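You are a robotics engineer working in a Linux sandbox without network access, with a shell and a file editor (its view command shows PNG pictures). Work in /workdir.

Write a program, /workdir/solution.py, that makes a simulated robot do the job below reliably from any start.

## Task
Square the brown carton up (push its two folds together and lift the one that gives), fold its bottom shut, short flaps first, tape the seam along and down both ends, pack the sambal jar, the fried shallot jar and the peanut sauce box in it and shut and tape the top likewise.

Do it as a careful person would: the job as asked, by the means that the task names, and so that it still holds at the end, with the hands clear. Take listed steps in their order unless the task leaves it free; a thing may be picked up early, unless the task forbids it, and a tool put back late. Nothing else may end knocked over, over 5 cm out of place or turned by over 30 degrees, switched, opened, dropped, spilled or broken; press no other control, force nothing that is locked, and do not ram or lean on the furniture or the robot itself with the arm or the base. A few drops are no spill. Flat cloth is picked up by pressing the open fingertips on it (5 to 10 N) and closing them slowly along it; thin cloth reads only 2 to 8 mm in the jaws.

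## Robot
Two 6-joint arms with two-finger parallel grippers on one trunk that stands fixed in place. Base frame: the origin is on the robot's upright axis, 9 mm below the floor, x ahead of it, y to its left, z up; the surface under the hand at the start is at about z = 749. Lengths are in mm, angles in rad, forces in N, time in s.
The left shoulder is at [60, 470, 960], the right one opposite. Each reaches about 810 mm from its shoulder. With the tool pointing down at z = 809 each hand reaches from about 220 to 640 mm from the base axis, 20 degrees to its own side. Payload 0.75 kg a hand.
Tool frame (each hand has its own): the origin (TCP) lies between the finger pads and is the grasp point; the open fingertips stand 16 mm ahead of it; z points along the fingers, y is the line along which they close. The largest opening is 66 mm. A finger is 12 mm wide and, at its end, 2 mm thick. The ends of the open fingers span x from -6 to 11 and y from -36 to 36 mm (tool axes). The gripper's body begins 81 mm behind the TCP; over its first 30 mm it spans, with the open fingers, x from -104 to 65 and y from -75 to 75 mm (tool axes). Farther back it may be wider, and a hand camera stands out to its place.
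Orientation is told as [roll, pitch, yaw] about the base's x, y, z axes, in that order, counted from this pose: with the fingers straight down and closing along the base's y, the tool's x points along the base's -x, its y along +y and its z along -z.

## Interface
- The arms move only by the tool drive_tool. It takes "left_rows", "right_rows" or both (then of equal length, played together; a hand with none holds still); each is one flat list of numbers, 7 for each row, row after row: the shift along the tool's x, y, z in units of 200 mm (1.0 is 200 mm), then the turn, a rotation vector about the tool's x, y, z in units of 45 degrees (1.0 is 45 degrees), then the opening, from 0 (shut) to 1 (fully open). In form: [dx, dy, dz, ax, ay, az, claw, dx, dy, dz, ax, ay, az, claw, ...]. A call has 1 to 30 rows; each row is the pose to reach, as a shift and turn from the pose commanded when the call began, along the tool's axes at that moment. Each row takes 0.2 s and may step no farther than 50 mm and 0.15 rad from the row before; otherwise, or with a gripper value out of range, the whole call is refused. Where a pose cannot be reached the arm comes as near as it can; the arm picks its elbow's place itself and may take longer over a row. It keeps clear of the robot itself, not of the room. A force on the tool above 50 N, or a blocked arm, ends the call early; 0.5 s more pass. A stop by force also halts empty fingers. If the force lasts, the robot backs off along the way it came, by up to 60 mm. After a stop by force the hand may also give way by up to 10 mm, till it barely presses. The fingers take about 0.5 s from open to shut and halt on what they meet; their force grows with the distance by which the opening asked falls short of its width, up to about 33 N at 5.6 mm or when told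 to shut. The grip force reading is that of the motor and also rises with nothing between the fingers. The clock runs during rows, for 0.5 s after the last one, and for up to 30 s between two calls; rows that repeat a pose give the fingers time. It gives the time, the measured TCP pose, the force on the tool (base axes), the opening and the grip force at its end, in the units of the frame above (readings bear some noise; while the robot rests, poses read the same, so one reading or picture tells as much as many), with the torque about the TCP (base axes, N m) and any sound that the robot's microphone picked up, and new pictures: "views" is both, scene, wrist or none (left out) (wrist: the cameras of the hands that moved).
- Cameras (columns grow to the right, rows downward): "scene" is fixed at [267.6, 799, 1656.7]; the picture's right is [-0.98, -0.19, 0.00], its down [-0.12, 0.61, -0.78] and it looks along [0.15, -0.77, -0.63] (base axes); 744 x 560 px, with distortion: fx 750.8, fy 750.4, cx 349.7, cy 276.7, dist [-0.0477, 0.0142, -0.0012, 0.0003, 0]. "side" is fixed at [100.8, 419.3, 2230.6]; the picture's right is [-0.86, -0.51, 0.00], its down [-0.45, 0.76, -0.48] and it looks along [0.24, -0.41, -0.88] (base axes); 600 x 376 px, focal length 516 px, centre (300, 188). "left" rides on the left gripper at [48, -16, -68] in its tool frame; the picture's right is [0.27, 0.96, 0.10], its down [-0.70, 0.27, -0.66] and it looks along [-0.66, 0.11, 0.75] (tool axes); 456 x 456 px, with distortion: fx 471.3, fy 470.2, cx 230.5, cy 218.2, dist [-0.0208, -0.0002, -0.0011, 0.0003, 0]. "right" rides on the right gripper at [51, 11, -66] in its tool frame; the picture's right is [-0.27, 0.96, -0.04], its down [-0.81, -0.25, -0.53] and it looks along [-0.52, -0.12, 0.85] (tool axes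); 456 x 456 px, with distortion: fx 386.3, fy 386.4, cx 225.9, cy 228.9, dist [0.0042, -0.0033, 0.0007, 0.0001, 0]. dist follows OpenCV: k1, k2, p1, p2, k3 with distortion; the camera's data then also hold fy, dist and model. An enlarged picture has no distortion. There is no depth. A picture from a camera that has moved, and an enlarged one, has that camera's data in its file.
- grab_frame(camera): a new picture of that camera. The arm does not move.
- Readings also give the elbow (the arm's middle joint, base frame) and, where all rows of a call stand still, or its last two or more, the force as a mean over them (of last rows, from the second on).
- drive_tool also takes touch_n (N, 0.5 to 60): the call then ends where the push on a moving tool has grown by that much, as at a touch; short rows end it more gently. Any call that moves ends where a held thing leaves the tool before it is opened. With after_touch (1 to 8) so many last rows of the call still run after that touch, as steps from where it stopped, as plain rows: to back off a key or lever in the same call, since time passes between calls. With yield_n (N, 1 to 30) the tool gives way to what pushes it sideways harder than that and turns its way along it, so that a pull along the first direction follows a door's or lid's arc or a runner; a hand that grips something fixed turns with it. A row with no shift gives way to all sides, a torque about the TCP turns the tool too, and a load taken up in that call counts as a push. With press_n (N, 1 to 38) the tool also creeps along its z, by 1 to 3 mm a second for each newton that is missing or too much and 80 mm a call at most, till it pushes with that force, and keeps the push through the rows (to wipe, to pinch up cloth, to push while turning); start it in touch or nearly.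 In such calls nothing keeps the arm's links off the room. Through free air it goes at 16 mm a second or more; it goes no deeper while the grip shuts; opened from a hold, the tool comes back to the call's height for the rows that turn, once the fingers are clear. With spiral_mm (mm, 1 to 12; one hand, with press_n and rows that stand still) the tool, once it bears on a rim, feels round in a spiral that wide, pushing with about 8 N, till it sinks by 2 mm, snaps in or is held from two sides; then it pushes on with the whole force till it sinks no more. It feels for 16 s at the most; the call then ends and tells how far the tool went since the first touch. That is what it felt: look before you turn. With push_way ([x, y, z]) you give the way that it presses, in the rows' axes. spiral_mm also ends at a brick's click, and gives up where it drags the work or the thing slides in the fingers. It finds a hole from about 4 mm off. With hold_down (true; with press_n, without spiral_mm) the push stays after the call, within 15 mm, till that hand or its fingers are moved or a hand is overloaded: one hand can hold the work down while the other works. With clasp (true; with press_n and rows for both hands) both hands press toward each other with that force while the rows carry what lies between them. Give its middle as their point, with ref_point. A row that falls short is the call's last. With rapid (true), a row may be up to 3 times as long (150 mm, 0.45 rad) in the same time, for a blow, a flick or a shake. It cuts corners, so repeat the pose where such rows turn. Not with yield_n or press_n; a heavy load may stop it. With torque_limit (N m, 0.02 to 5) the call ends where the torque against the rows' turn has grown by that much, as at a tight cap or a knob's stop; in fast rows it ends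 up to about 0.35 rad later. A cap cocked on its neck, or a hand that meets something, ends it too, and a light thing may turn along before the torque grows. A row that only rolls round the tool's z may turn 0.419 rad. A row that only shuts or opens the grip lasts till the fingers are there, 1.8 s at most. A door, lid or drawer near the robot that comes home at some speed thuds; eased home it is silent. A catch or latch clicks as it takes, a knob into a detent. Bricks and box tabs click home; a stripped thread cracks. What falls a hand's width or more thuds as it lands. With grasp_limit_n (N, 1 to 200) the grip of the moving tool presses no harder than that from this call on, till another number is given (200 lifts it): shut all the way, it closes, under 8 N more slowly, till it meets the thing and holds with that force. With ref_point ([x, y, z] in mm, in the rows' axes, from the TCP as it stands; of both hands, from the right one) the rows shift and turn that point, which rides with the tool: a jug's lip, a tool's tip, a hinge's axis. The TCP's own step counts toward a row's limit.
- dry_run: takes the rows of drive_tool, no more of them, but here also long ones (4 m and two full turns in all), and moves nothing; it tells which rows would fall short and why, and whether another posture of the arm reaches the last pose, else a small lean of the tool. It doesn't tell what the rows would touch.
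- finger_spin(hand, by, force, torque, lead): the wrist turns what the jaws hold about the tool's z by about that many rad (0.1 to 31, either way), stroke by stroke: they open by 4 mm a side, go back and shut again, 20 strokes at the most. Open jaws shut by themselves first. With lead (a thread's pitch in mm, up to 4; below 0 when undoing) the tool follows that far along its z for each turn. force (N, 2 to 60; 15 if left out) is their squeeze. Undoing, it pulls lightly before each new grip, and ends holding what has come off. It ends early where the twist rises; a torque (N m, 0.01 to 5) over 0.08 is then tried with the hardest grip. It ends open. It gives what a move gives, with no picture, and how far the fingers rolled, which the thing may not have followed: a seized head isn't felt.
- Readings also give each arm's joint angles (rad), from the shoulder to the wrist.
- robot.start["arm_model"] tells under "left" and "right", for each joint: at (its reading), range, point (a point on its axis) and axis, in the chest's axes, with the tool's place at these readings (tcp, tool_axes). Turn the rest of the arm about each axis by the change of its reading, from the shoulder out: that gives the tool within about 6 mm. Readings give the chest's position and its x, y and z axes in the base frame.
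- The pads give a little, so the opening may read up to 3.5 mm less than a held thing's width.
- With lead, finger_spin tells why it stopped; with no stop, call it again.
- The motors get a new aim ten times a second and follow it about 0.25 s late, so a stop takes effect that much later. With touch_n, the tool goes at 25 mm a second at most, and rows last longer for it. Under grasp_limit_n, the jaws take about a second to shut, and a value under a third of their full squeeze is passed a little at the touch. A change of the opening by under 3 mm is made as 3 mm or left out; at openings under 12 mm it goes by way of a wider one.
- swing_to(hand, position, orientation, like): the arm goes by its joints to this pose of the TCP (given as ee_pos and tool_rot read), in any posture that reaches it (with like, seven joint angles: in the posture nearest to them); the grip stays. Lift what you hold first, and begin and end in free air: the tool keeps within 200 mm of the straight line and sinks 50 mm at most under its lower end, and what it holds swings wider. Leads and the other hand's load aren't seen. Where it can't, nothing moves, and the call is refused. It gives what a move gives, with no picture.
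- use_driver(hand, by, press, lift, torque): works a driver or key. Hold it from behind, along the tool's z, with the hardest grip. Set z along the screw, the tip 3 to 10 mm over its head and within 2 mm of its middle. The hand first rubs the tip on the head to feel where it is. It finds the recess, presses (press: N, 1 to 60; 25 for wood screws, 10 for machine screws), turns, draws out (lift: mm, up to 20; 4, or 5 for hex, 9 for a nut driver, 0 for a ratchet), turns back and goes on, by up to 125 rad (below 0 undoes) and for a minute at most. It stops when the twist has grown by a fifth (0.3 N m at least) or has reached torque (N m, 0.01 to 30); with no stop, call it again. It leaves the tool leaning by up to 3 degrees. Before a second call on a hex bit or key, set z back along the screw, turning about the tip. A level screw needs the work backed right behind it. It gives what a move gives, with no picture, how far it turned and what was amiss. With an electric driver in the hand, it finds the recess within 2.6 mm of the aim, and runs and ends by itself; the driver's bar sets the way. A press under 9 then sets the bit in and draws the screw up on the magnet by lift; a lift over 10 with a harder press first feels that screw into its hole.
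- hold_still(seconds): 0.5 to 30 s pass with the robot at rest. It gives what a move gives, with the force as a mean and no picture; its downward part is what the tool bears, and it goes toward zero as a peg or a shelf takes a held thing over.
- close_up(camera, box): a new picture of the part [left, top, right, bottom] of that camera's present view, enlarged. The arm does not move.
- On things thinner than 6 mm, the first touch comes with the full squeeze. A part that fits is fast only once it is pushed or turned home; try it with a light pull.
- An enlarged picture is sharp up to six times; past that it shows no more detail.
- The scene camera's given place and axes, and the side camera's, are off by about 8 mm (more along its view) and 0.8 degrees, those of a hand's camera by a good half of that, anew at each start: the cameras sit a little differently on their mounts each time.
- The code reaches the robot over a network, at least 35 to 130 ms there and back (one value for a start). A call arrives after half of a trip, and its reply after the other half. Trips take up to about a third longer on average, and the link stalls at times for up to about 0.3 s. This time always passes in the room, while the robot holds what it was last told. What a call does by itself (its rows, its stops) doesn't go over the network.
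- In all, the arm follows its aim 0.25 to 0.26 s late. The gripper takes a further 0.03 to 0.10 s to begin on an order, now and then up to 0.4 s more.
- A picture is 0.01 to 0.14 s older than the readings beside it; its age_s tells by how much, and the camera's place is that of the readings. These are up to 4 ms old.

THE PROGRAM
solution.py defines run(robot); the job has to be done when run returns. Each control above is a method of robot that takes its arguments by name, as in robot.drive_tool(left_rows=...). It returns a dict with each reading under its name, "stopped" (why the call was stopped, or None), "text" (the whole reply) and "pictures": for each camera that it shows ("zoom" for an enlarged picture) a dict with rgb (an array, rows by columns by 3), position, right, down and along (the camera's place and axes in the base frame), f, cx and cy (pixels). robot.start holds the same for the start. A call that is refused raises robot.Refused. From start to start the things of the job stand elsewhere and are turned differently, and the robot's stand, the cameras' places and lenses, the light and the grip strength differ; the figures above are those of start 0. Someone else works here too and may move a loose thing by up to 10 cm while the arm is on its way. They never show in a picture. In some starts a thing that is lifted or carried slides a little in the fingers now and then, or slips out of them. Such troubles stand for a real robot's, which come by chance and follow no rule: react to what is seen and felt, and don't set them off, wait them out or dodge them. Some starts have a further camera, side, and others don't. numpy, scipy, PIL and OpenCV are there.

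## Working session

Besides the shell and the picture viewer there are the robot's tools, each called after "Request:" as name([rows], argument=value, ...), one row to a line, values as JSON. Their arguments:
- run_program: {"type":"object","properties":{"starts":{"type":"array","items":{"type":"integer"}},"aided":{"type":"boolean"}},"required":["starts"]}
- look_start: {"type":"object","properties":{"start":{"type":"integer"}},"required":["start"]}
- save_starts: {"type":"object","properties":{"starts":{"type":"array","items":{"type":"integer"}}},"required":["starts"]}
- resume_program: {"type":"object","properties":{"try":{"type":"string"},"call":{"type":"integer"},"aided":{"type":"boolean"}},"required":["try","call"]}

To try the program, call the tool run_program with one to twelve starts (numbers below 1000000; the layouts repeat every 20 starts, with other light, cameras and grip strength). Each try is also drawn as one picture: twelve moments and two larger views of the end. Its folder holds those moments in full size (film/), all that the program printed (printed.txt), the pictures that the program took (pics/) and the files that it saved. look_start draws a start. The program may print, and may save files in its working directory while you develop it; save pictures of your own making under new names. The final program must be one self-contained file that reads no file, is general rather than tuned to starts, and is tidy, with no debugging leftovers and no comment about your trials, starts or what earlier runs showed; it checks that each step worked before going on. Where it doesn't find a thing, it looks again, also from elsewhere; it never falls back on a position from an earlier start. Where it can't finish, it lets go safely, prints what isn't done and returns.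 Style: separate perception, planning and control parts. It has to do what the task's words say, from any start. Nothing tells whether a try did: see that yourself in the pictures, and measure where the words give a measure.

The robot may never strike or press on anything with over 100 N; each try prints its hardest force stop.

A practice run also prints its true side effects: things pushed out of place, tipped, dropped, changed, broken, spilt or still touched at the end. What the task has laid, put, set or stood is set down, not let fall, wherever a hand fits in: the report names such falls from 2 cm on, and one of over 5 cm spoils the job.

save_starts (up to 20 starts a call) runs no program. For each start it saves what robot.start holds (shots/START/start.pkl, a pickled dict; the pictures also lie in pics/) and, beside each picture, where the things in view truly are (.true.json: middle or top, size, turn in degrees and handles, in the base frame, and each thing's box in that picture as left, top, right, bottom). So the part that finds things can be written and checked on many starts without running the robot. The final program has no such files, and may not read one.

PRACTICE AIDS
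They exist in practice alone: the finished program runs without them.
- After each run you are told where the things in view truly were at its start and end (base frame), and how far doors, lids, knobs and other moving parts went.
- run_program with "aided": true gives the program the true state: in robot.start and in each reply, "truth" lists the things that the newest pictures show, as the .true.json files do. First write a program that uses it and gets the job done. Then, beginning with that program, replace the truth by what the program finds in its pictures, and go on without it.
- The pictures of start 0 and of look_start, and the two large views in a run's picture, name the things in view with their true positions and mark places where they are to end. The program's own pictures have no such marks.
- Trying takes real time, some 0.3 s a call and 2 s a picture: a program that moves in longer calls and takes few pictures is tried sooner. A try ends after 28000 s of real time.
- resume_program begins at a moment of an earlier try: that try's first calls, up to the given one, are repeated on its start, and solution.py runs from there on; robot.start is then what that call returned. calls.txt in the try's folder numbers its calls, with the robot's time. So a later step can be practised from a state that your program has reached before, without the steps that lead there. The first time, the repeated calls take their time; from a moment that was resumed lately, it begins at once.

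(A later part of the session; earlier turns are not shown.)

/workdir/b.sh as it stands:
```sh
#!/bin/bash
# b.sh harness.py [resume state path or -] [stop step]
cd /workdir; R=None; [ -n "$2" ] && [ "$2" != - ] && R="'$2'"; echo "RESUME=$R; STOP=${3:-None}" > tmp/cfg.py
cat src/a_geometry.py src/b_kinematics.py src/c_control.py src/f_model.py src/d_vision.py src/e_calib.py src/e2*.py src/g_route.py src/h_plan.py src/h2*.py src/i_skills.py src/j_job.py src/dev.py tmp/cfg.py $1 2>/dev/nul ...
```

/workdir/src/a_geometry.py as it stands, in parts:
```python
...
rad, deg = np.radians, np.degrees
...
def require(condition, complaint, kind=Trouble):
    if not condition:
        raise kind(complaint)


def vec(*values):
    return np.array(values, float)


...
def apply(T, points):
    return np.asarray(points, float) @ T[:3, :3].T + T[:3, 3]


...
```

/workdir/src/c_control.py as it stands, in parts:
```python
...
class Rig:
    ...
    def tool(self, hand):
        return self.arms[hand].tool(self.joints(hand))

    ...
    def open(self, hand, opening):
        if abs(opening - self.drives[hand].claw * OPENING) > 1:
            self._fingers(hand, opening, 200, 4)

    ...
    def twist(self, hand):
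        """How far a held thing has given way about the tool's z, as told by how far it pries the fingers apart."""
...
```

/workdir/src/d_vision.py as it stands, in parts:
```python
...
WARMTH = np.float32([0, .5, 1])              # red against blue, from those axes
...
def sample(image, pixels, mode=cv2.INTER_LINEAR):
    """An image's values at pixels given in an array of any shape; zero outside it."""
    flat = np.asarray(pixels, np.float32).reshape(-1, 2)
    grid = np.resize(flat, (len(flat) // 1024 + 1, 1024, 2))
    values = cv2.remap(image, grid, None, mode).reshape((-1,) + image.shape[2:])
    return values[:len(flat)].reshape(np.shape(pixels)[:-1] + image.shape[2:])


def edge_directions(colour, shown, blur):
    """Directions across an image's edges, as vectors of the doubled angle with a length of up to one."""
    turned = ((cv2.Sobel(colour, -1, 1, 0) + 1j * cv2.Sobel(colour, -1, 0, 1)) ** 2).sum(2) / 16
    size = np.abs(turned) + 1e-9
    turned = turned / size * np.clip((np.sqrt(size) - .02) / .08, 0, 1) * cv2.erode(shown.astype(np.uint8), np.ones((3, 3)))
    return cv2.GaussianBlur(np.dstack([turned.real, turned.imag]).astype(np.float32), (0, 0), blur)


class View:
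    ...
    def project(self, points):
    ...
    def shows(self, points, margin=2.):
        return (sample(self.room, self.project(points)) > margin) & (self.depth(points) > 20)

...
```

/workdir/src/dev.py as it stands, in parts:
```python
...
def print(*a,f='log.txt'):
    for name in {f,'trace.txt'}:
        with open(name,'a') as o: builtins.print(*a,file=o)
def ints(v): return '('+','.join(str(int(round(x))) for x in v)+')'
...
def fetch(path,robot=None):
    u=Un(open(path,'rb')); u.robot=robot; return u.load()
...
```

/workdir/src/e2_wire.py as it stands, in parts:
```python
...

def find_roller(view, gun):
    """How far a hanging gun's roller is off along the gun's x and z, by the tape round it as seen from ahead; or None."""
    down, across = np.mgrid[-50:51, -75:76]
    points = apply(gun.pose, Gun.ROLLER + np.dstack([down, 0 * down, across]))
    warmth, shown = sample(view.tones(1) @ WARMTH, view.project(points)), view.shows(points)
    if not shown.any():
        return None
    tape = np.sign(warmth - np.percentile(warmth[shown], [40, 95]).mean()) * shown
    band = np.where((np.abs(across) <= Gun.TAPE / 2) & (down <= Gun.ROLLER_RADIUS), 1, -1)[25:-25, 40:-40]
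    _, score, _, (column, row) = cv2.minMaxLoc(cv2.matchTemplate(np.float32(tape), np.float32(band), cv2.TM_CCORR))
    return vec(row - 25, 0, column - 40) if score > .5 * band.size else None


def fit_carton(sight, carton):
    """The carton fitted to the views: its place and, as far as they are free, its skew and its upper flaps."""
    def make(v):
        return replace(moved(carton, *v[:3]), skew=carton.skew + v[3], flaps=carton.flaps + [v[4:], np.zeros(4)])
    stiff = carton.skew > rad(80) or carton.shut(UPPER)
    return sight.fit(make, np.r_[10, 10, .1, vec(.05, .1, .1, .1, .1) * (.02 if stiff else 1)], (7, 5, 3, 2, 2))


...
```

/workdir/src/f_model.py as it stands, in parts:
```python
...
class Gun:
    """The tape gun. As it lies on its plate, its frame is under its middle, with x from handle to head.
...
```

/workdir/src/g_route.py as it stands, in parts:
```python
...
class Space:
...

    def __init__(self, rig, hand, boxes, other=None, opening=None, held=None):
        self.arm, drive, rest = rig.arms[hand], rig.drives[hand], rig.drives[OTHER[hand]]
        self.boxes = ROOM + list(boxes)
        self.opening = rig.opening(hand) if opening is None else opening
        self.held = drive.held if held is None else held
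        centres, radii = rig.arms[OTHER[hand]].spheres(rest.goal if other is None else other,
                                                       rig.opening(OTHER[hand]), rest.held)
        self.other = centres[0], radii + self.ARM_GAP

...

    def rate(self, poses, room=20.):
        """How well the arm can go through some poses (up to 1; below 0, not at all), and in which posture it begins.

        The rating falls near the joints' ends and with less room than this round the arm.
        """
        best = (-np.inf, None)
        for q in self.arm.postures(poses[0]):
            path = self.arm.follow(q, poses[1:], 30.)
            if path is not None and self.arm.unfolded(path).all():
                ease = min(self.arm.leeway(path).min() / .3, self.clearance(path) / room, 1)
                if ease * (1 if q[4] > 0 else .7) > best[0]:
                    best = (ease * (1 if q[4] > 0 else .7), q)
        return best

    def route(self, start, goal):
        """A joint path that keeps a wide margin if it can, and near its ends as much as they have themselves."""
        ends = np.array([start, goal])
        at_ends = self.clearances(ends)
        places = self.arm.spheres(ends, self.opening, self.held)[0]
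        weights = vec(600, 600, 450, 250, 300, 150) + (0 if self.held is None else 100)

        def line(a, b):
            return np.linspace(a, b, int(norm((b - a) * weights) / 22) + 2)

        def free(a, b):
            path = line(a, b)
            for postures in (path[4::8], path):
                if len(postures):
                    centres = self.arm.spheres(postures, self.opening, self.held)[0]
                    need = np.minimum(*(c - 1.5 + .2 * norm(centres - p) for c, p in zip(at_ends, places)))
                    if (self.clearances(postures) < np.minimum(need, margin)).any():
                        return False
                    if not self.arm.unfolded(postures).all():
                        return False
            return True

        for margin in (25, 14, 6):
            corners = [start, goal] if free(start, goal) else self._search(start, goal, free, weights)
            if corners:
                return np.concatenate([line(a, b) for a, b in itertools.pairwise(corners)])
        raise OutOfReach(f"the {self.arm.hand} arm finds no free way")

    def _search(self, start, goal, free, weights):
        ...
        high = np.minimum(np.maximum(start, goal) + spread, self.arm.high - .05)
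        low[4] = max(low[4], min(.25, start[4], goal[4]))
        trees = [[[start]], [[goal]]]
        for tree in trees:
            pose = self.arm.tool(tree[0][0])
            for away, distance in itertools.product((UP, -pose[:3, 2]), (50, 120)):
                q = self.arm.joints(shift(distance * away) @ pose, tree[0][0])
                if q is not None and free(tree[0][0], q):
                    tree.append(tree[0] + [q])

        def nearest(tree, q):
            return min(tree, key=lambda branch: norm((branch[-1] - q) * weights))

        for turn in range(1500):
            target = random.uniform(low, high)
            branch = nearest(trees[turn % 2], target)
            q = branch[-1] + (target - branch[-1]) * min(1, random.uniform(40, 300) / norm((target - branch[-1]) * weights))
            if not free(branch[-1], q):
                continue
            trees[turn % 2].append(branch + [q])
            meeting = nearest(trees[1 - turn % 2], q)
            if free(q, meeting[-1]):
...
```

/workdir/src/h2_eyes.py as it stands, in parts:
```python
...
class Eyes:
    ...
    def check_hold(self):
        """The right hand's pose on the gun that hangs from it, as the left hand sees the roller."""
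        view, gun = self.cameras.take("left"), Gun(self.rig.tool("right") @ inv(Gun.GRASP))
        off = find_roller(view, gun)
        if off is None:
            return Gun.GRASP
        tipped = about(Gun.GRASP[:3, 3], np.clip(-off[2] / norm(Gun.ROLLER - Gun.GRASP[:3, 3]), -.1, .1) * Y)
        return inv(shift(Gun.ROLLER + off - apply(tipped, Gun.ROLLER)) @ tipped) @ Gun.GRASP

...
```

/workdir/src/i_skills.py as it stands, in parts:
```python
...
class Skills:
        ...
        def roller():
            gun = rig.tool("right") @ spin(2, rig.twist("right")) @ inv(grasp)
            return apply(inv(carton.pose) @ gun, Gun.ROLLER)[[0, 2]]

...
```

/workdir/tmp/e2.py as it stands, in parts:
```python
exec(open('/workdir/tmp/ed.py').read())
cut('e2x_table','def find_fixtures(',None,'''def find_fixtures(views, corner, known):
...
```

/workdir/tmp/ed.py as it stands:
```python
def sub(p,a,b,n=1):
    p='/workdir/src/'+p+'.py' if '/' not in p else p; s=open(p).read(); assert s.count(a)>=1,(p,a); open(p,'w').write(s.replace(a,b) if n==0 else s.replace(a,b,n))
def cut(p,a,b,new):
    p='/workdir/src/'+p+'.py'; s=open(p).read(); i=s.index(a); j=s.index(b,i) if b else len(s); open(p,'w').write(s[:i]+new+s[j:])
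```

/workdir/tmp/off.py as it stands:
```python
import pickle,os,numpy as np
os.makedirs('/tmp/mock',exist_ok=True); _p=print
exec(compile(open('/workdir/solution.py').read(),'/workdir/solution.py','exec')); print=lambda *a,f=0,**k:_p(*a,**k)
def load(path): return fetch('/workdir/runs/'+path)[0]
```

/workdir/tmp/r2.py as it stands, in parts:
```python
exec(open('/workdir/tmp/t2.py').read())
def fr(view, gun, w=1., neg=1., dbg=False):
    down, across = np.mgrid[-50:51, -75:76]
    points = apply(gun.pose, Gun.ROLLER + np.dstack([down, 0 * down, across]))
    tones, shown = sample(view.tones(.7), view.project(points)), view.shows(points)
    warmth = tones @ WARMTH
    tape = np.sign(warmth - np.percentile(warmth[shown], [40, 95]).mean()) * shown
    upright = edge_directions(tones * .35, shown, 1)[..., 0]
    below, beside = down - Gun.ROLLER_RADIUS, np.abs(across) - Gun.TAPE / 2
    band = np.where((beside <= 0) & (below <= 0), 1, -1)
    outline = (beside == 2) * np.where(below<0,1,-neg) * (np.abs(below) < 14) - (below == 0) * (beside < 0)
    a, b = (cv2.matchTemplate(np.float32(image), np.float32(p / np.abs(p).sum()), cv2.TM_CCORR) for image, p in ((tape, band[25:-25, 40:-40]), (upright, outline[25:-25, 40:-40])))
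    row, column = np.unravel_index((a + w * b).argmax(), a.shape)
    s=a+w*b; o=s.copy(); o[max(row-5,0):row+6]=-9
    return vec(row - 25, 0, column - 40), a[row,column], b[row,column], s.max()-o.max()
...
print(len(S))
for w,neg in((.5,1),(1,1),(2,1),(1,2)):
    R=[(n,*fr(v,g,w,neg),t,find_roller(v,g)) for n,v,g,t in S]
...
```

```bash
cd /workdir && sed -i 's/def fr(view, gun, w=1., neg=1., dbg=False)/def fr(view, gun, w=1., dark=25, neg=1)/; s/view.tones(.7)/view.tones(.7,dark)/; s/for w,neg in((.5,1),(1,1),(2,1),(1,2))/for w,neg in((2,25),(2,10),(2,4),(1.5,8),(3,8))/' tmp/r2.py && echo "print(np.percentile([t[0] for *_,t in S],[0,2,10,50,90,100]))" >> tmp/r2.py && python3 tmp/r2.py
```

```text
80
2 25 err [-0.4 -0.   1.5  2.9  4.2] a [-1.8  4.6  6.2  6.4  6.6] b [4.3 5.8 6.1 6.2 6.3] margin [0.4 0.6 1.1 1.2 1.3 1.5 1.5 1.7]
    067_start6/see373_r [ -4.   0. -21.] (-4,-1,-6) [ -4.   0. -17.] 0.62 0.65 0.63
    075_start106/see296 [15.  0.  3.] (-20,4,-84) None -0.18 0.43 0.17
2 10 err [-0.4 -0.   1.4  2.9  4.2] a [-1.1  4.7  5.3  6.4  6.4] b [4.5 5.9 6.2 6.2 6.5] margin [0.2 0.8 1.  1.  1.  1.3 1.3 1.4]
    067_start6/see373_r [ -4.   0. -21.] (-4,-1,-6) [ -4.   0. -17.] 0.53 0.67 0.59
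    075_start106/see296 [15.  0.  3.] (-20,4,-84) None -0.11 0.45 0.24
2 4 err [-0.6 -0.1  1.4  2.9  4.2] a [-0.7  4.6  4.9  5.8  6.1] b [4.6 5.9 6.2 6.2 6.5] margin [0.1 0.8 0.9 0.9 0.9 1.  1.1 1.1]
    067_start6/see373_r [ -4.   0. -21.] (-4,-1,-6) [ -4.   0. -17.] 0.49 0.67 0.53
    075_start106/see296 [15.  0.  3.] (-20,4,-84) None -0.07 0.46 0.28
1.5 8 err [-0.8 -0.1  1.3  2.9  4.2] a [-1.   5.3  6.2  6.6  6.6] b [4.5 5.2 5.9 6.2 6.2] margin [0.1 0.6 0.8 0.8 0.8 1.  1.2 1.2]
    067_start6/see373_r [ -4.   0. -21.] (-4,-1,-6) [ -4.   0. -17.] 0.53 0.67 0.43
    075_start106/see296 [15.  0.  3.] (-20,4,-84) None -0.10 0.45 0.14
    075_start108/see820 [-11.   0.  -3.] (6,-7,-8) [-12.   0.  -5.] 0.73 0.52 0.02
3 8 err [-0.6 -0.   1.4  2.9  4.2] a [-1.   4.7  5.3  6.2  6.4] b [4.5 5.9 6.2 6.2 6.6] margin [0.5 1.1 1.1 1.1 1.2 1.2 1.4 1.4]
    067_start6/see373_r [ -4.   0. -21.] (-4,-1,-6) [ -4.   0. -17.] 0.53 0.67 0.77
    075_start106/see296 [15.  0.  3.] (-20,4,-84) None -0.10 0.45 0.44
[-19.8  -4.7  -2.7  -0.7   2.4   7.1]
```

```bash
cd /workdir && cat > tmp/e3.py <<'EOF'
exec(open('/workdir/tmp/ed.py').read())
cut('e2_wire','def find_roller(','def fit_carton(','''def find_roller(view, gun):
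    """How far a hanging gun's roller is off along the gun's x and z, by its outline and its tape as seen from ahead; or None."""
    down, across = np.mgrid[-50:51, -75:76]
    points = apply(gun.pose, Gun.ROLLER + np.dstack([down, 0 * down, across]))
    tones, shown = sample(view.tones(.7), view.project(points)), view.shows(points)
    if not shown.any():
        return None
    tape = np.sign(tones @ WARMTH - np.percentile(tones[shown] @ WARMTH, [40, 95]).mean()) * shown
    upright = edge_directions(.35 * tones, shown, 1)[..., 0]
    down, across = down[25:-25, 40:-40], across[25:-25, 40:-40]
    below, beside = down - Gun.ROLLER_RADIUS, np.abs(across) - Gun.TAPE / 2
    band = np.where((beside <= 0) & (below <= 0), 1, -1)
    outline = (beside == 2) * (np.abs(below) < 14) * np.where(below < 0, 1, -1) - (below == 0) * (beside < 0)
    scores = sum(cv2.matchTemplate(np.float32(image), np.float32(weight * pattern / np.abs(pattern).sum()), cv2.TM_CCORR)
                 for image, pattern, weight in ((tape, band, 1), (upright, outline, 2.5)))
    _, score, _, (column, row) = cv2.minMaxLoc(scores - (down[:, :1] / 35) ** 2)
    return vec(row - 25, 0, column - 40) if score > 1.45 else None


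''')
EOF
python3 tmp/e3.py; ./b.sh exp/real.py; cat > tmp/r3.py <<'EOF'
exec(open('/workdir/tmp/t2.py').read())
o=[]
for p in sorted(glob.glob('/workdir/runs/0[67]*/see*roller.pkl')):
    try: d=fetch(p)
    except Exception as e: continue
    v=d['views'][0]; g,D=d['more']; r=find_roller(v,g)
    o.append(f"{p[14:17]}_{p[23:].split('/')[0]}:{'None' if r is None else ints(r[[0,2]])}{'' if not D else ints(D[1][1:])}")
print(' '.join(o))
EOF
python3 tmp/r3.py; cat runs/075_start106/log.txt | cut -c1-220; cat runs/075_start112/log.txt | cut -c1-220
```

```text
060_1:(-2,1)(0) 061_1:(0,2)(0) 062_25:(0,0)(0) 062_25:(0,-8)(0) 062_28:(3,-1)(2) 062_29:(2,1)(0) 062_29:(1,2)(0) 062_34:(1,-7)(3) 062_34:(-1,-6)(2) 063_25:(-1,0)(0) 064_34:(1,-8)(2) 067_10:(6,1)(0) 067_10:(-1,0)(0) 067_15:(9,-2)(1) 067_43:(0,0)(0) 067_56:(-3,-2)(1) 067_56:(3,-17)(4) 067_6:(1,6)(0) 067_6:(-3,-21)(0) 067_6:(0,3)(0) 070_13:(-1,-1)(1) 070_13:(1,1)(0) 070_13:(1,1)(0) 070_17:(1,2)(0) 070_18:(2,1)(0) 070_18:(3,2)(0) 070_19:(-1,1)(0) 070_19:(0,1)(0) 070_20:(0,1)(0) 070_20:(1,0)(0) 070_27:(5,1)(0) 070_31:(2,1)(0) 070_32:(1,1)(0) 070_32:(1,3)(0) 070_4:(1,-5)(2) 070_6:(-2,4)(0) 070_6:(3,5)(0) 070_6:(-1,3)(0) 071_21:(1,3)(0) 071_21:(1,3)(0) 071_22:(0,1)(0) 071_22:(2,1)(0) 071_30:(0,0)(0) 071_30:(1,1)(1) 071_31:(-1,-1)(0) 071_31:(0,-2)(0) 071_35:(2,3)(0) 071_35:(1,4)(0) 071_4:(1,-5)(1) 071_4:(2,-5)(1) 071_45:(2,-6)(2) 071_45:(1,-3)(1) 071_48:(3,1)(0) 071_48:(4,2)(0) 071_54:(1,-3)(1) 071_54:(1,-4)(1) 071_63:(2,8)(0) 071_63:(0,5)(0) 071_76:(-1,1)(1) 071_76:(0,1)(0) 075_102:(8,-18)(4) 075_106:None(28) 075_106:(1,-6)(3) 075_106:(0,-6)(3) 075_108:(2,3)(-1) 075_108:(1,1)(0) 075_108:(7,3)(0) 075_108:(8,-7)(2) 075_108:(1,1)(0) 075_110:(0,-1)(0) 075_110:(-1,2)(0) 075_112:(0,0)(0) 075_112:(-5,-21)(1) 075_112:(0,1)(0) 075_113:(5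,0)(0) 075_113:(3,0)(0) 075_114:(0,2)(0) 075_114:(1,2)(0) 075_117:(5,1)(0) 075_117:(1,-1)(0)
calibrated 18 18 (3,2,-1)
0-60 survey 158s   
60-114 set_goods_aside 123s   
114-165 square_up 135s C(417,-46,805) y-82 t90 s-2 f(0,0,0,0)  
165-192 turn_bottom_up 68s C(419,14,850) y-89 t0 s1 f(0,0,0,0)  
192-245 fold 147s C(410,16,850) y-90 t0 s2 f(89,53,89,53)  
  @316 [('tape_seam', 2644), ('run_tape', 2718), ('lay', 2695)] C(409,-64,850) y-65 t0 s-0 f(90,90,90,90)
Trying to tape its bottom: a way of the right hand is out of its reach
245-451 tape 601s C(414,-77,850) y-55 t0 s0 f(90,90,90,90)  rips 15 snaps 1
  @451 [('clasp_carton', 2482), ('begin', 2324), ('require', 38)] C(414,-77,850) y-55 t0 s0 f(90,90,90,90)
Trying to stand it upright: the left hand cannot reach its work
451-523 turn_upright 150s C(421,13,781) y-88 t0 s0 f(0,0,1,-1)  
523-553 open_up 67s C(419,12,781) y-88 t0 s0 f(0,0,1,-61)  
553-635 pack 174s C(420,9,781) y-88 t0 s0 f(0,0,0,-61) samb(408,-67,775)t0 shal(404,74,775)t0 sauc(411,7,754)t0 tape(365,-726,760)t0 
635-690 fold 135s C(407,1,781) y-87 t0 s0 f(87,50,87,48)  
  !! 784 ['heard: rip, snap, rip']
690-811 tape 284s C(412,-63,781) y-63 t0 s0 f(90,90,90,90)  rips 16 snaps 2
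811-855 put_gun_back 80s   
855-857 stand_clear 5s   
calibrated 18 18 (0,1,1)
0-59 survey 165s   
59-111 set_goods_aside 117s   
111-163 square_up 141s C(425,-48,812) y-85 t90 s-2 f(0,0,0,0)  
163-188 turn_bottom_up 76s C(422,16,857) y-88 t0 s1 f(0,0,0,0)  
188-239 fold 145s C(426,21,857) y-95 t0 s3 f(89,53,89,53)  
239-345 tape 280s C(411,-63,857) y-64 t0 s0 f(90,90,90,90)  rips 16 snaps 1
345-373 turn_upright 85s C(422,0,788) y-89 t0 s0 f(0,1,0,0)  
373-405 open_up 77s C(419,-2,788) y-89 t0 s0 f(0,0,0,-60)  
  @437 [('carry', 2373), ('check_good', 2280), ('_confirm', 2276)] C(419,-3,788) y-89 t0 s0 f(0,0,0,-60)
Trying to pack the jars and the box: the sambal jar is not where it was
  @478 [('carry', 2369), ('require', 38)] C(419,-3,788) y-89 t0 s0 f(0,0,0,-60)
Trying to pack the jars and the box: the fried shallot jar cannot be set down where it should
405-544 pack 340s C(402,14,788) y-85 t0 s0 f(0,0,0,-60) samb(393,-60,782)t0 shal(380,80,782)t0 sauc(389,13,762)t0 tape(313,-752,767)t0 
544-601 fold 159s C(399,12,788) y-85 t0 s0 f(87,50,87,48)  
  !! 667 ['stopped in row 17 (right hand): the held thing left the tool; the commanded pose is now the measured one']
  @667 [('tape_seam', 2652), ('travel', 1694), ('traverse', 507)] C(413,-61,788) y-64 t0 s0 f(89,86,89,86)
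Trying to tape its top: stopped in row 17 (right hand): the held thing left the tool; the commanded pose is now the measured one
601-775 tape 424s C(418,-69,788) y-65 t0 s0 f(90,90,90,90)  rips 17 snaps 1
775-818 put_gun_back 78s   
818-820 stand_clear 4s   
```

```bash
cd /workdir && cat t.sh; grep -n "p(0,0,-15) o0" runs/075_start102/trace.txt | head -3 | cut -c1-200; for r in runs/07[015]_*; do grep -h -B1 -A22 "run_ta.*|l e.* p(0,0,-15) o0" $r/trace.txt | grep "|l" | grep -o "|l e([-0-9,]*) p([-0-9,]*)" | tr '\n' ' ' | sed 's/|l e//g; s/ p(0,0,0)//g; s/ p(0,0,-15)/P/g' | cut -c1-170; echo " $r" ; done | paste - - 
```

```text
#!/bin/bash
# t.sh from to [width] [run]: trace lines of the last run
R=${4:-$(ls /workdir/runs | tail -1)}
awk -v a=$1 -v b=$2 'match($0,/^\[[0-9]+\]/){n=substr($0,2,RLENGTH-2)+0; if(n>=a&&n<=b)print}' /workdir/runs/$R/trace.txt | cut -c1-${3:-170}
188:[229] fold_f:2561 C(416,10,855) y-91 t0 s-0 f(90,84,90,90) |l e(-8,-6,2) p(0,0,-15) o0 |r e(0,0,2) p(0,0,-4) o0 
265:[317] run_ta:2726 C(409,-62,855) y-64 t0 s0 f(90,90,90,90) |l e(0,0,-3) p(0,0,-15) o0 rigid(16,-6,79) true(14,4,62) tw(-1,4) 
(0,0,1) (0,0,-4)P (-1,-1,-3) (-1,0,0) (-1,0,-1) (0,0,-4)P (-1,0,-3) (1,1,0) (0,1,-4)P (0,1,-3) (1,0,-1) 	 runs/070_start13
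(0,0,1) (0,0,-4)P (-1,0,-3) (-1,0,0) 	 runs/070_start17
(-2,0,-1) (-3,0,-4)P (-3,0,-4) (0,1,0) (0,-1,0) (0,0,-4)P (0,0,-4) (-1,0,0) 	 runs/070_start18
(0,-1,0) (-1,0,-4)P (-1,0,-3) (0,1,0) (0,0,0) (0,0,-4)P (-1,0,-3) (0,0,0) 	 runs/070_start19
(1,0,0) (-1,0,-6)P (-2,0,-6) (1,1,0) (0,0,1) (-1,1,-7)P (-1,1,-6) (1,0,0) 	 runs/070_start20
(0,0,0) (0,0,-2)P (-1,-2,-2) (-1,-1,1) 	 runs/070_start27
(0,-1,1) (0,0,-3)P 	 runs/070_start31
(1,1,-1) (1,1,-4)P (0,1,-3) (-1,0,0) (1,0,1) (1,1,-3)P (0,1,-3) (-1,0,1) 	 runs/070_start32
(0,1,0) (-1,1,-3)P 	 runs/070_start4
(0,1,-1) (0,1,-4)P (0,-1,-3) (1,0,1) (0,0,0) (-1,1,-4)P (-1,0,-3) (1,0,3) (1,0,-1) (1,0,-4)P (1,-1,-3) (2,-1,0) 	 runs/070_start6
(2,-1,0) (2,-1,-2)P (1,0,1) (0,0,-2)P 	 runs/071_start21
(0,0,-1) (0,0,-5)P (1,0,0) (0,1,-4)P 	 runs/071_start22
(1,-2,0) (1,-2,-3)P (-1,-1,0) (-1,0,-2)P 	 runs/071_start30
(-1,-1,-2) (-2,-1,-4)P (0,-1,0) (0,-1,-4)P 	 runs/071_start31
(-1,0,2) (-1,0,-4)P (0,-1,0) (0,0,-4)P 	 runs/071_start35
(0,0,1) (-1,0,-3)P (0,1,0) (-1,0,-2)P 	 runs/071_start4
(3,0,2) (2,1,-4)P (1,0,0) (0,0,-4)P 	 runs/071_start45
(0,0,0) (0,0,-1)P (0,-1,1) (0,-1,-1)P 	 runs/071_start48
 runs/071_start49	(0,1,-1) (1,1,-2)P (1,1,1) (1,1,-2)P 
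 runs/071_start54	(0,0,0) (0,0,-2)P (-1,0,0) (0,0,-2)P 
 runs/071_start63	(0,0,1) (0,1,-3)P (0,0,0) (0,0,-3)P 
 runs/071_start76	 runs/075_start100
 runs/075_start101	(0,0,0) (0,0,-3)P 
 runs/075_start102	 runs/075_start103
 runs/075_start105	(1,1,0) (0,1,-4)P (0,0,0) (-1,0,-3)P 
 runs/075_start106	(2,0,0) (1,0,-3)P 
 runs/075_start108	(-1,0,0) (-1,0,-2)P (0,0,0) (0,0,-2)P 
 runs/075_start110	(0,0,-1) (0,0,-4)P (0,1,0) (0,1,-3)P 
 runs/075_start112	(1,0,0) (1,0,-3)P (1,0,1) (1,0,-3)P 
 runs/075_start113	(1,0,0) (1,-1,-1)P (0,-1,0) (1,-1,-2)P 
 runs/075_start114	(1,1,1) (1,1,-3)P (1,1,-2) (0,1,-3)P 
 runs/075_start117	
```

```bash
cd /workdir && ./t.sh 314 372 190 075_start102; grep -n '!!' runs/075_start102/log.txt | cut -c1-200
```

```text
[314] run_ta:2723 C(409,-62,855) y-64 t0 s0 f(90,90,90,90) |l e(0,1,0) p(0,0,0) o0 rigid(17,-7,79) true(13,4,62) tw(-1,4) 
[315] run_ta:2723 C(409,-62,855) y-64 t0 s0 f(90,90,90,90) |l e(0,0,0) p(0,0,0) o0 rigid(17,-7,79) true(13,4,62) tw(-1,4) 
[316] run_ta:2725 C(409,-62,855) y-64 t0 s0 f(90,90,90,90) |l e(0,0,0) p(0,0,0) o0 rigid(17,-7,79) true(13,4,62) tw(-1,4) 
[317] run_ta:2726 C(409,-62,855) y-64 t0 s0 f(90,90,90,90) |l e(0,0,-3) p(0,0,-15) o0 rigid(16,-6,79) true(14,4,62) tw(-1,4) 
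[318] run_ta:2727 C(409,-62,855) y-64 t0 s0 f(90,90,90,90) |r e(5,-3,8) p(0,0,-7) o22 tw0 F22 rigid(-5,-5,79) true(-7,5,62) tw(-1,3) rip
[319] run_ta:2727 C(409,-62,855) y-64 t0 s0 f(90,90,90,90) |r e(5,-3,8) p(0,0,-7) o22 tw0 F22 rigid(-5,-5,79) true(-7,5,62) tw(-1,3) 
[320] run_ta:2727 C(409,-62,855) y-64 t0 s0 f(90,90,90,90) |r e(5,-4,8) p(0,0,-7) o22 tw0 F22 rigid(-23,-6,79) true(-25,5,62) tw(-1,4) rip
[321] run_ta:2727 C(409,-62,855) y-64 t0 s0 f(90,90,90,90) |r e(4,-3,8) p(0,0,-7) o22 tw0 F22 rigid(-44,-6,79) true(-45,3,62) tw(-1,3) rip
[322] run_ta:2727 C(409,-62,855) y-64 t0 s0 f(90,90,90,90) |r e(5,-4,9) p(0,0,-7) o22 tw0 F22 rigid(-63,-5,79) true(-64,5,62) tw(-1,4) rip
[323] run_ta:2727 C(409,-62,855) y-64 t0 s0 f(90,90,90,90) |r e(5,-3,9) p(0,0,-7) o22 tw0 F22 rigid(-83,-6,79) true(-86,5,62) tw(-1,4) rip
[324] run_ta:2728 C(409,-62,855) y-64 t0 s0 f(90,90,90,90) |r e(-1,-1,2) p(0,0,0) o22 tw0 F22 rigid(-94,-13,86) true(-96,-1,69) tw(-1,4) 
[325] run_ta:2728 C(409,-62,855) y-64 t0 s0 f(90,90,90,90) |r e(1,0,-4) p(0,0,0) o22 tw0 F22 rigid(-131,-13,42) true(-119,-2,29) tw(-1,4) 
[326] run_ta:2728 C(409,-62,855) y-64 t0 s0 f(90,90,90,90) |r e(0,1,-1) p(0,0,0) o22 tw0 F22 rigid(-132,-12,46) true(-120,-1,32) tw(-1,4) 
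[327] run_ta:2728 C(409,-62,855) y-64 t0 s0 f(90,90,90,90) |r e(0,-2,1) p(0,0,0) o22 tw0 F22 rigid(-131,-14,47) true(-119,-2,34) tw(-1,4) 
[328] run_ta:2728 C(409,-62,855) y-64 t0 s0 f(90,90,90,90) |r e(-1,2,-1) p(0,0,0) o22 tw0 F22 rigid(-133,-12,45) true(-122,-1,31) tw(-1,4) 
[329] run_ta:2728 C(409,-62,855) y-64 t0 s0 f(90,90,90,90) |r e(0,0,1) p(0,0,0) o22 tw0 F22 rigid(-132,-13,47) true(-120,-1,34) tw(-1,4) 
[330] run_ta:2729 C(409,-62,855) y-64 t0 s0 f(90,90,90,90) |r e(-3,3,1) p(0,0,0) o22 tw0 F22 rigid(-127,-13,45) true(-117,-2,31) tw(-1,4) 
[331] run_ta:2729 C(409,-62,855) y-64 t0 s0 f(90,90,90,90) |r e(11,-5,2) p(2,-4,0) o24 tw8 F22 rigid(-111,-7,49) true(-117,2,17) tw(-9,3) 
[332] run_ta:2729 C(409,-62,855) y-64 t0 s0 f(90,90,90,90) |r e(11,-6,2) p(2,-4,0) o26 tw16 F22 rigid(-96,-8,68) true(-118,4,13) tw(-17,3) 
[333] run_ta:2729 C(410,-63,855) y-64 t0 s0 f(90,90,90,90) |r e(11,-5,2) p(2,-5,0) o29 tw22 F22 rigid(-86,-8,86) true(-118,3,11) tw(-24,3) rip
[334] run_ta:2731 C(410,-65,855) y-64 t0 s0 f(90,90,90,90) |r e(4,-1,3) p(2,-5,0) o30 tw23 F22 rigid(-87,-10,70) true(-117,2,-11) tw(-25,4) rip
[335] run_ta:2734 C(410,-65,855) y-63 t0 s0 f(90,90,90,90) |r e(1,0,0) p(2,-4,0) o30 tw23 F22 rigid(-77,-12,66) true(-116,-2,-13) tw(-26,3) 
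[336] run_ta:2734 C(410,-65,855) y-63 t0 s0 f(90,90,90,90) |r e(0,0,2) p(2,-4,0) o30 tw23 F21 rigid(-69,-12,62) true(-118,-1,-13) tw(-26,4) snap
[337] run_ta:2737 C(410,-65,855) y-63 t0 s0 f(90,90,90,90) |r e(0,0,-2) p(0,0,0) o29 tw22 F22 rigid(-74,-12,51) true(-125,1,-11) tw(-23,4) 
[338] run_ta:2737 C(410,-65,855) y-63 t0 s0 f(90,90,90,90) |r e(0,1,-2) p(0,0,0) o29 tw21 F22 rigid(-78,-12,47) true(-130,0,-12) tw(-23,4) 
[339] run_ta:2738 C(410,-65,855) y-63 t0 s0 f(90,90,90,90) |r e(2,0,-6) p(0,0,0) o28 tw20 F22 rigid(-94,-11,163) true(-144,-1,111) tw(-21,4) 
[340] tape_s:2652 C(410,-65,855) y-63 t0 s0 f(90,90,90,90) |r e(0,1,1) p(0,0,0) o22 tw0 F22 rigid(355,-184,-7) true(393,-176,-25) tw(-1,10) 
[341] tape_s:2653 C(410,-65,855) y-63 t0 s0 f(90,90,90,90) |r e(10,46,59) p(0,0,0) o22 tw-0 F22 rigid(430,-128,-3) true(463,-110,-13) tw(-2,8) 
[342] tape_s:2653 C(410,-65,855) y-63 t0 s0 f(90,90,90,90) |r e(2,-1,1) p(0,0,0) o22 tw-0 F22 rigid(480,-155,-87) true(487,-134,-90) tw(-2,0) 
[343] leave_:2609 C(410,-65,855) y-63 t0 s0 f(90,90,90,90) |r e(2,-1,2) p(0,0,0) o22 
[344] leave_:2609 C(410,-65,855) y-63 t0 s0 f(90,90,90,90) |r e(1,-2,2) p(0,0,0) o44 
[345] leave_:2611 C(410,-65,855) y-63 t0 s0 f(90,90,90,90) |r e(-1,1,0) p(0,0,0) o44 
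[346] tape_s:2655 C(409,-65,855) y-64 t0 s0 f(90,90,90,90) |l e(0,-2,-3) p(0,0,0) o0 
[347] tape_s:2656 C(408,-62,925) y-64 t1 s0 f(90,90,90,90) |l e(-1,-1,-2) p(0,0,0) o0 
[348] C(408,-62,925) y-64 t1 s0 f(90,90,90,90) |r e(-1,1,0) p(0,0,0) o44 
[349] C(408,-62,925) y-64 t1 s0 f(90,90,90,90) |r e(-1,1,1) p(0,0,0) o66 
[352] C(347,118,964) y-98 t60 s0 f(90,90,90,90) |l e(0,0,-1) p(0,0,0) o0 
[353] C(379,126,961) y-98 t60 s0 f(90,90,90,90) |l e(-1,0,-1) p(0,0,0) o66 
[355] C(379,126,961) y-98 t60 s0 f(90,90,90,90) |r e(-1,0,-1) p(0,0,0) o66 
[359] C(272,80,1070) y-56 t43 s0 f(90,90,90,90) |l e(1,0,-2) p(0,0,0) o66 
[361] C(271,80,1070) y-56 t43 s0 f(90,90,90,90) |r e(0,0,0) p(0,0,0) o66 
[365] C(468,38,1077) y-176 t80 s0 f(90,90,90,90) |l e(0,0,-1) p(0,0,0) o66 
[367] C(468,38,1076) y-177 t80 s0 f(90,90,90,90) |r e(0,0,0) p(0,0,0) o66 
[371] back_o:2339 C(468,38,1076) y-177 t80 s0 f(90,90,90,90) |l e(1,-1,-2) p(0,0,0) o66 |r e(0,0,0) p(0,0,0) o66 
```

```bash
cd /workdir && ls -t exp | head; ls -d runs/06[89]*; for r in runs/069*; do tail -32 $r/solution.py; cat $r/log.txt | cut -c1-200; done; for r in runs/068*; do cat $r/log.txt | cut -c1-200; done
```

```text
rolled.py
stuck.py
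drop.py
real.py
stub.py
runs/068_start15
runs/069_start15
class Un(pickle.Unpickler):
    def persistent_load(s,p): return s.robot if p=='*robot' else globals()[p]
def keep(name,obj):
    with open(name+'.pkl','wb') as f: Pk(f).dump(obj)
def fetch(path,robot=None):
    u=Un(open(path,'rb')); u.robot=robot; return u.load()
GOODS=('fried shallot jar','sambal jar','peanut sauce box')
def things(tap):
    return ' '.join(f"{n.split()[-2][:4]}{ints(t['centre'])}t{t['tilt']}" for n,t in tap.truth.items() if n in GOODS+('red tape gun',))
def _vget(s): return {k:v for k,v in vars(s).items() if k not in('colour','room','cache')}|{'clear':np.packbits(s.room>0,1)}
def _vset(s,d):
    clear=np.unpackbits(d.pop('clear'),1)[:,:d['rgb'].shape[1]]; T=d['told']
    View.__init__(s,dict(rgb=d['rgb'],f=1,cx=1,cy=1,right=T[:3,0],down=T[:3,1],along=T[:3,2],position=T[:3,3]),d['camera']); vars(s).update(d); s.set_clear(clear)
View.__getstate__=_vget; View.__setstate__=_vset
RESUME=None; STOP=None
def run(robot):
    tap=Tap(robot); job,i,tap.n,T=fetch('/workdir/runs/067_start15/fail.pkl',tap); tap.n=309; rig=tap.rig=job.rig; rig.reading=robot.start
    rig.drives['left'].claw=0; rig.drives['left'].held=None; rig.drives['right'].claw=0
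    rig.restart('left'); rig.restart('right'); rig.move_by('right',60*UP+60*tap.K.pose[:3,0],60); print(cstate(tap))
    def pose(h,tilt,sp,x=-70,y=56): return tap.K.pose@tips_at(vec(x,y,53.6+h),aim(lean(along(rad(-50)),rad(tilt)),x=-UP))@spin(2,rad(sp))
    for tilt,sp,o,forces in ((64,270,0,(12,17)),(60,270,8,(12,17)),(60,270,0,(8,12,14,17,20))):
        rig.open('left',o); P=pose(o*.43,tilt,sp)
        for f in forces:
            rig.move({'left':shift(14*UP)@P},40,settle=True); rig.move({'left':P},40); rig.press({'left':-f*UP}); z=[apply(inv(tap.K.pose),rig.tips('left'))]
            rig.wait(30); z.append(apply(inv(tap.K.pose),rig.tips('left'))); rig.relax('left'); rig.move({'left':shift(18*UP)@P},40)
            print(tilt,o,f,*z,cstate(tap))
            if tap.K.pose[2,3]>864: break
        else: continue
        break
    for step in (rad(12),rad(-24),rad(-20)):
        if tap.K.pose[2,3]<864: break
        P=about(apply(P,16*UP),step*P[:3,0])@P; rig.move({'left':shift(-3*UP)@P},40); rig.move({'left':shift(18*UP)@P},40); print('rock',deg(step),cstate(tap))
C(412,-62,861) y-64 t0 s0 f(90,90,90,90)
64 0 12 [-70.1  56.1  49.8] [-70.1  56.1  49.8] C(412,-62,861) y-64 t0 s0 f(90,90,90,90)
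64 0 17 [-69.9  56.5  49.8] [-69.9  56.6  49.8] C(411,-63,861) y-64 t0 s0 f(90,90,90,90)
60 8 12 [-70.6  56.2  53.5] [-70.8  56.1  53.3] C(411,-62,861) y-64 t0 s0 f(90,90,90,90)
60 8 17 [-70.2  55.1  52.5] [-69.9  55.3  52.4] C(412,-57,872) y-64 t6 s0 f(90,90,90,90)
rock 12.000000000000002 C(410,-66,889) y-64 t7 s0 f(90,90,90,90)
rock -24.000000000000004 C(414,-56,873) y-64 t6 s0 f(90,90,90,90)
rock -20.0 C(417,-51,861) y-63 t0 s0 f(90,90,90,90)
tips in carton [-72.9  55.7  49.4] C(429,-50,921) y-64 t6 s0 f(90,90,90,90)
C(429,-50,921) y-64 t6 s0 f(90,90,90,90)
back [-72.5  55.5  49.8] C(432,-41,924) y-64 t6 s0 f(90,90,90,90)
back [-72.8  55.5  49.7] C(436,-33,928) y-64 t6 s0 f(90,90,90,90)
back [-72.3  55.6  49.5] C(439,-25,932) y-64 t6 s0 f(90,90,90,90)
open 4 4.1 [-71.7  54.6  52.3] C(440,-24,934) y-64 t6 s0 f(90,90,90,90)
open 8 8.4 [-71.5  53.7  54.1] C(440,-23,932) y-64 t6 s0 f(90,90,90,90)
open 14 14.6 [-70.6  53.   57.1] C(441,-21,929) y-64 t6 s0 f(90,90,90,90)
open 22 21.7 [-69.7  51.6  60.2] C(443,-20,926) y-64 t6 s0 f(90,90,90,90)
```

```bash
cd /workdir && cat > tmp/e4.py <<'EOF'
exec(open('/workdir/tmp/ed.py').read())
sub('h2_eyes','''        if off is None:
            return Gun.GRASP
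''','''        require(off is not None and abs(self.rig.twist("right")) < rad(4), "the gun hangs askew in the fingers")
''')
sub('g_route','''        self.held = drive.held if held is None else held
''','''        self.held, self.load = drive.held, drive.load
''')
sub('g_route','other=None, opening=None, held=None):','other=None, opening=None):')
sub('g_route','''    def rate(self, poses''','''    def tipping(self, postures):
        """The torque (N mm) with which a held thing's weight would turn it about the line between the fingers."""
        mass, balance = self.load
        return 9.81 * mass * np.abs(np.cross(balance, self.arm.tool(postures)[:, 2, :3])[:, 1])

    def rate(self, poses''')
sub('g_route','''        """A joint path that keeps a wide margin if it can, and near its ends as much as they have themselves."""''',
'''        """A joint path that, if it can, keeps a wide margin (near its ends, as much as they have) and lets a load hang."""''')
sub('g_route','''            path = line(a, b)
            for postures''','''            path = line(a, b)
            if self.tipping(path).max() > self.tipping(ends).max() + strain:
                return False
            for postures''')
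sub('g_route','for margin in (25, 14, 6):','for margin, strain in ((25, 70), (14, 100), (6, np.inf)):')
sub('g_route','''                    tree.append(tree[0] + [q])

''','''                    tree.append(tree[0] + [q])
        for out, home in itertools.product(*trees):
            if free(out[-1], home[-1]):
                return out + home[::-1]

''')
EOF
python3 tmp/e4.py; grep -n "held=" src/*.py; ./t.sh 370 440 150 075_start106 | awk '{k=$3 $4; if(k!=p)print; p=k}'; for r in runs/07[015]_*; do grep -h " tape " $r/log.txt | grep -o "C([-0-9,]*) y[-0-9]*" | tr '\n' ' '; done
```

```text
src/b_kinematics.py:176:    def spheres(self, q, opening, held=None):
[370] run_ta:2708 C(399,-71,850) y-66 t0 s0 f(87,51,87,51) |l e(0,-1,1) p(0,0,0) o66 rigid(460,-109,-8) true(468,-116,-6) tw(-1,3) 
[409] run_ta:2726 C(398,-71,850) y-66 t0 s0 f(90,90,90,90) |l e(0,1,-4) p(0,0,-15) o0 rigid(14,3,68) true(14,2,62) tw(-1,1) 
[424] run_ta:2729 C(398,-72,850) y-66 t0 s0 f(90,90,90,90) |r e(13,-6,3) p(2,-4,0) o26 tw15 F23 rigid(-91,3,60) true(-117,6,18) tw(-16,1) 
[425] run_ta:2729 C(399,-73,850) y-65 t0 s0 f(90,90,90,90) |r e(13,-6,4) p(2,-5,0) o28 tw21 F23 rigid(-81,3,79) true(-117,7,17) tw(-23,1) rip
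[426] run_ta:2731 C(415,-79,850) y-56 t0 s0 f(90,90,90,90) |r e(10,-4,2) p(2,-5,0) o29 tw22 F23 rigid(-88,4,63) true(-119,12,-5) tw(-24,1) rip
[435] leave_:2609 C(415,-78,850) y-56 t0 s0 f(90,90,90,90) |r e(2,0,2) p(0,0,0) o22 
[438] tape_s:2655 C(414,-78,850) y-55 t0 s0 f(90,90,90,90) |l e(-1,0,-3) p(0,0,0) o0 
[439] tape_s:2656 C(414,-77,850) y-55 t0 s0 f(90,90,90,90) |l e(0,0,1) p(0,0,0) o0 
[440] C(414,-77,850) y-55 t0 s0 f(90,90,90,90) |r e(-2,1,1) p(0,0,0) o44 
C(419,-61,865) y-64 C(421,-61,796) y-65 C(416,-56,857) y-63 C(409,-65,859) y-64 C(411,-60,789) y-64 C(412,-59,867) y-64 C(412,-57,798) y-64 C(404,-60,868) y-62 C(406,-58,798) y-64 C(418,-62,861) y-57 C(574,-169,867) y21 C(413,-61,857) y-64 C(413,-60,788) y-64 C(552,-198,823) y-44 C(410,-64,850) y-62 C(413,-69,781) y-63 C(411,-61,849) y-62 C(412,-57,780) y-64 C(406,-64,855) y-64 C(406,-61,785) y-64 C(411,-61,857) y-64 C(412,-59,788) y-64 C(412,-63,867) y-63 C(411,-60,797) y-64 C(413,-62,861) y-63 C(413,-58,792) y-64 C(408,-59,868) y-63 C(408,-56,799) y-64 C(417,-62,851) y-62 C(414,-57,782) y-64 C(407,-56,867) y-63 C(407,-54,798) y-64 C(414,-63,862) y-64 C(414,-60,793) y-64 C(410,-67,865) y-63 C(409,-62,796) y-64 C(408,-54,852) y-62 C(408,-52,783) y-63 C(468,39,1076) y-177 C(414,-77,850) y-55 C(412,-63,781) y-63 C(407,-56,867) y-63 C(419,-70,798) y-65 C(413,-64,857) y-63 C(413,-60,788) y-64 C(411,-63,857) y-64 C(418,-69,788) y-65 C(416,-62,865) y-64 C(418,-60,796) y-64 C(410,-65,862) y-63 C(413,-61,793) y-64 C(418,-56,857) y-63 C(417,-53,788) y-64 
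```

```bash
cd /workdir && for r in 056_start1 062_start25 067_start15; do grep -A5 "^def steadying_pose" runs/$r/solution.py; grep "steadying_pose(carton, [0-9]" runs/$r/solution.py; done; cat runs/075_start113/log.txt | cut -c1-150; cat exp/stuck.py | head -3
```

```text
def steadying_pose(carton, height):
    """The left hand on the shut carton's far edge, beside the gun's way."""
    return carton.pose @ tips_at(vec(-70, 58 + height / 2, 53.6 + height),
                                 aim(lean(along(rad(-50)), rad(60)), x=-UP)) @ spin(2, rad(270))


        self.begin_at_carton("left", [steadying_pose(carton, 33), steadying_pose(carton, 0)], 0)
        rig.move({"left": steadying_pose(carton, 0)}, 40)
        rig.move({"left": steadying_pose(carton, 70)})
def steadying_pose(carton, height):
    """The left hand on the shut carton's far edge, beside the gun's way."""
    return carton.pose @ tips_at(vec(-70, 58 + height / 2, 53.6 + height),
                                 aim(lean(along(rad(-50)), rad(60)), x=-UP)) @ spin(2, rad(270))


        self.begin_at_carton("left", [steadying_pose(carton, 33), steadying_pose(carton, 0)], 0)
        rig.move({"left": steadying_pose(carton, 0)}, 40)
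        rig.move({"left": steadying_pose(carton, 70)})
def steadying_pose(carton, height):
    """The shut left hand on the carton's far edge, beside the gun's way."""
    R = aim(lean(along(rad(-50)), rad(60)), x=-UP)
    return carton.pose @ tips_at(vec(-70, 56 + height / 2, 53.6 + height), R) @ spin(2, rad(270))


        self.begin_at_carton("left", [steadying_pose(carton, 33), steadying_pose(carton, 0)], 0)
        rig.move({"left": steadying_pose(carton, 0)}, 40)
        rig.move({"left": [shift(z * UP) @ steadying_pose(carton, 33) for z in (0, 35)]})
calibrated 18 18 (-5,0,-1)
0-58 survey 160s   
  !! 99 ['stopped in row 4 (left hand): the held thing left the tool; the commanded pose is now the measured one']
  @99 [('carry', 2379), ('move', 549), ('play', 533)] C(448,-125,820) y-114 t90 s88 f(0,0,0,0)
Trying to set the goods aside: stopped in row 4 (left hand): the held thing left the tool; the commanded pose is now the measured one
58-147 set_goods_aside 203s   
147-213 square_up 159s C(433,-53,819) y-88 t90 s-2 f(0,0,0,0)  
213-240 turn_bottom_up 63s C(426,14,865) y-88 t0 s1 f(0,0,0,0)  
240-293 fold 144s C(427,13,865) y-92 t0 s2 f(88,52,88,52)  
  !! 365 ['heard: rip, rip']
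293-398 tape 272s C(416,-62,865) y-64 t0 s0 f(90,90,90,90)  rips 17 snaps 1
  !! 414 ['the left wrist leant on something, up to 8 N']
398-422 turn_upright 76s C(425,13,796) y-89 t0 s0 f(0,0,0,0)  
422-454 open_up 118s C(423,12,796) y-88 t0 s0 f(0,0,0,-62)  
454-540 pack 183s C(423,11,796) y-89 t0 s0 f(0,0,0,-62) samb(409,-56,791)t0 shal(408,72,791)t0 sauc(418,6,775)t90 tape(443,-539,775)t0 
540-594 fold 151s C(421,9,796) y-89 t0 s0 f(87,51,87,47)  
  !! 656 ['heard: rip, rip']
594-700 tape 255s C(418,-60,796) y-64 t0 s0 f(90,90,90,90)  rips 17 snaps 1
700-741 put_gun_back 63s   
741-743 stand_clear 3s   
def run(robot):
    tap=Tap(robot); job,i,tap.n,T=fetch('/workdir/runs/067_start15/fail.pkl',tap); tap.n=309; rig=tap.rig=job.rig; rig.reading=robot.start
    rig.drives['left'].claw=0; rig.drives['left'].held=None; rig.drives['right'].claw=0
```

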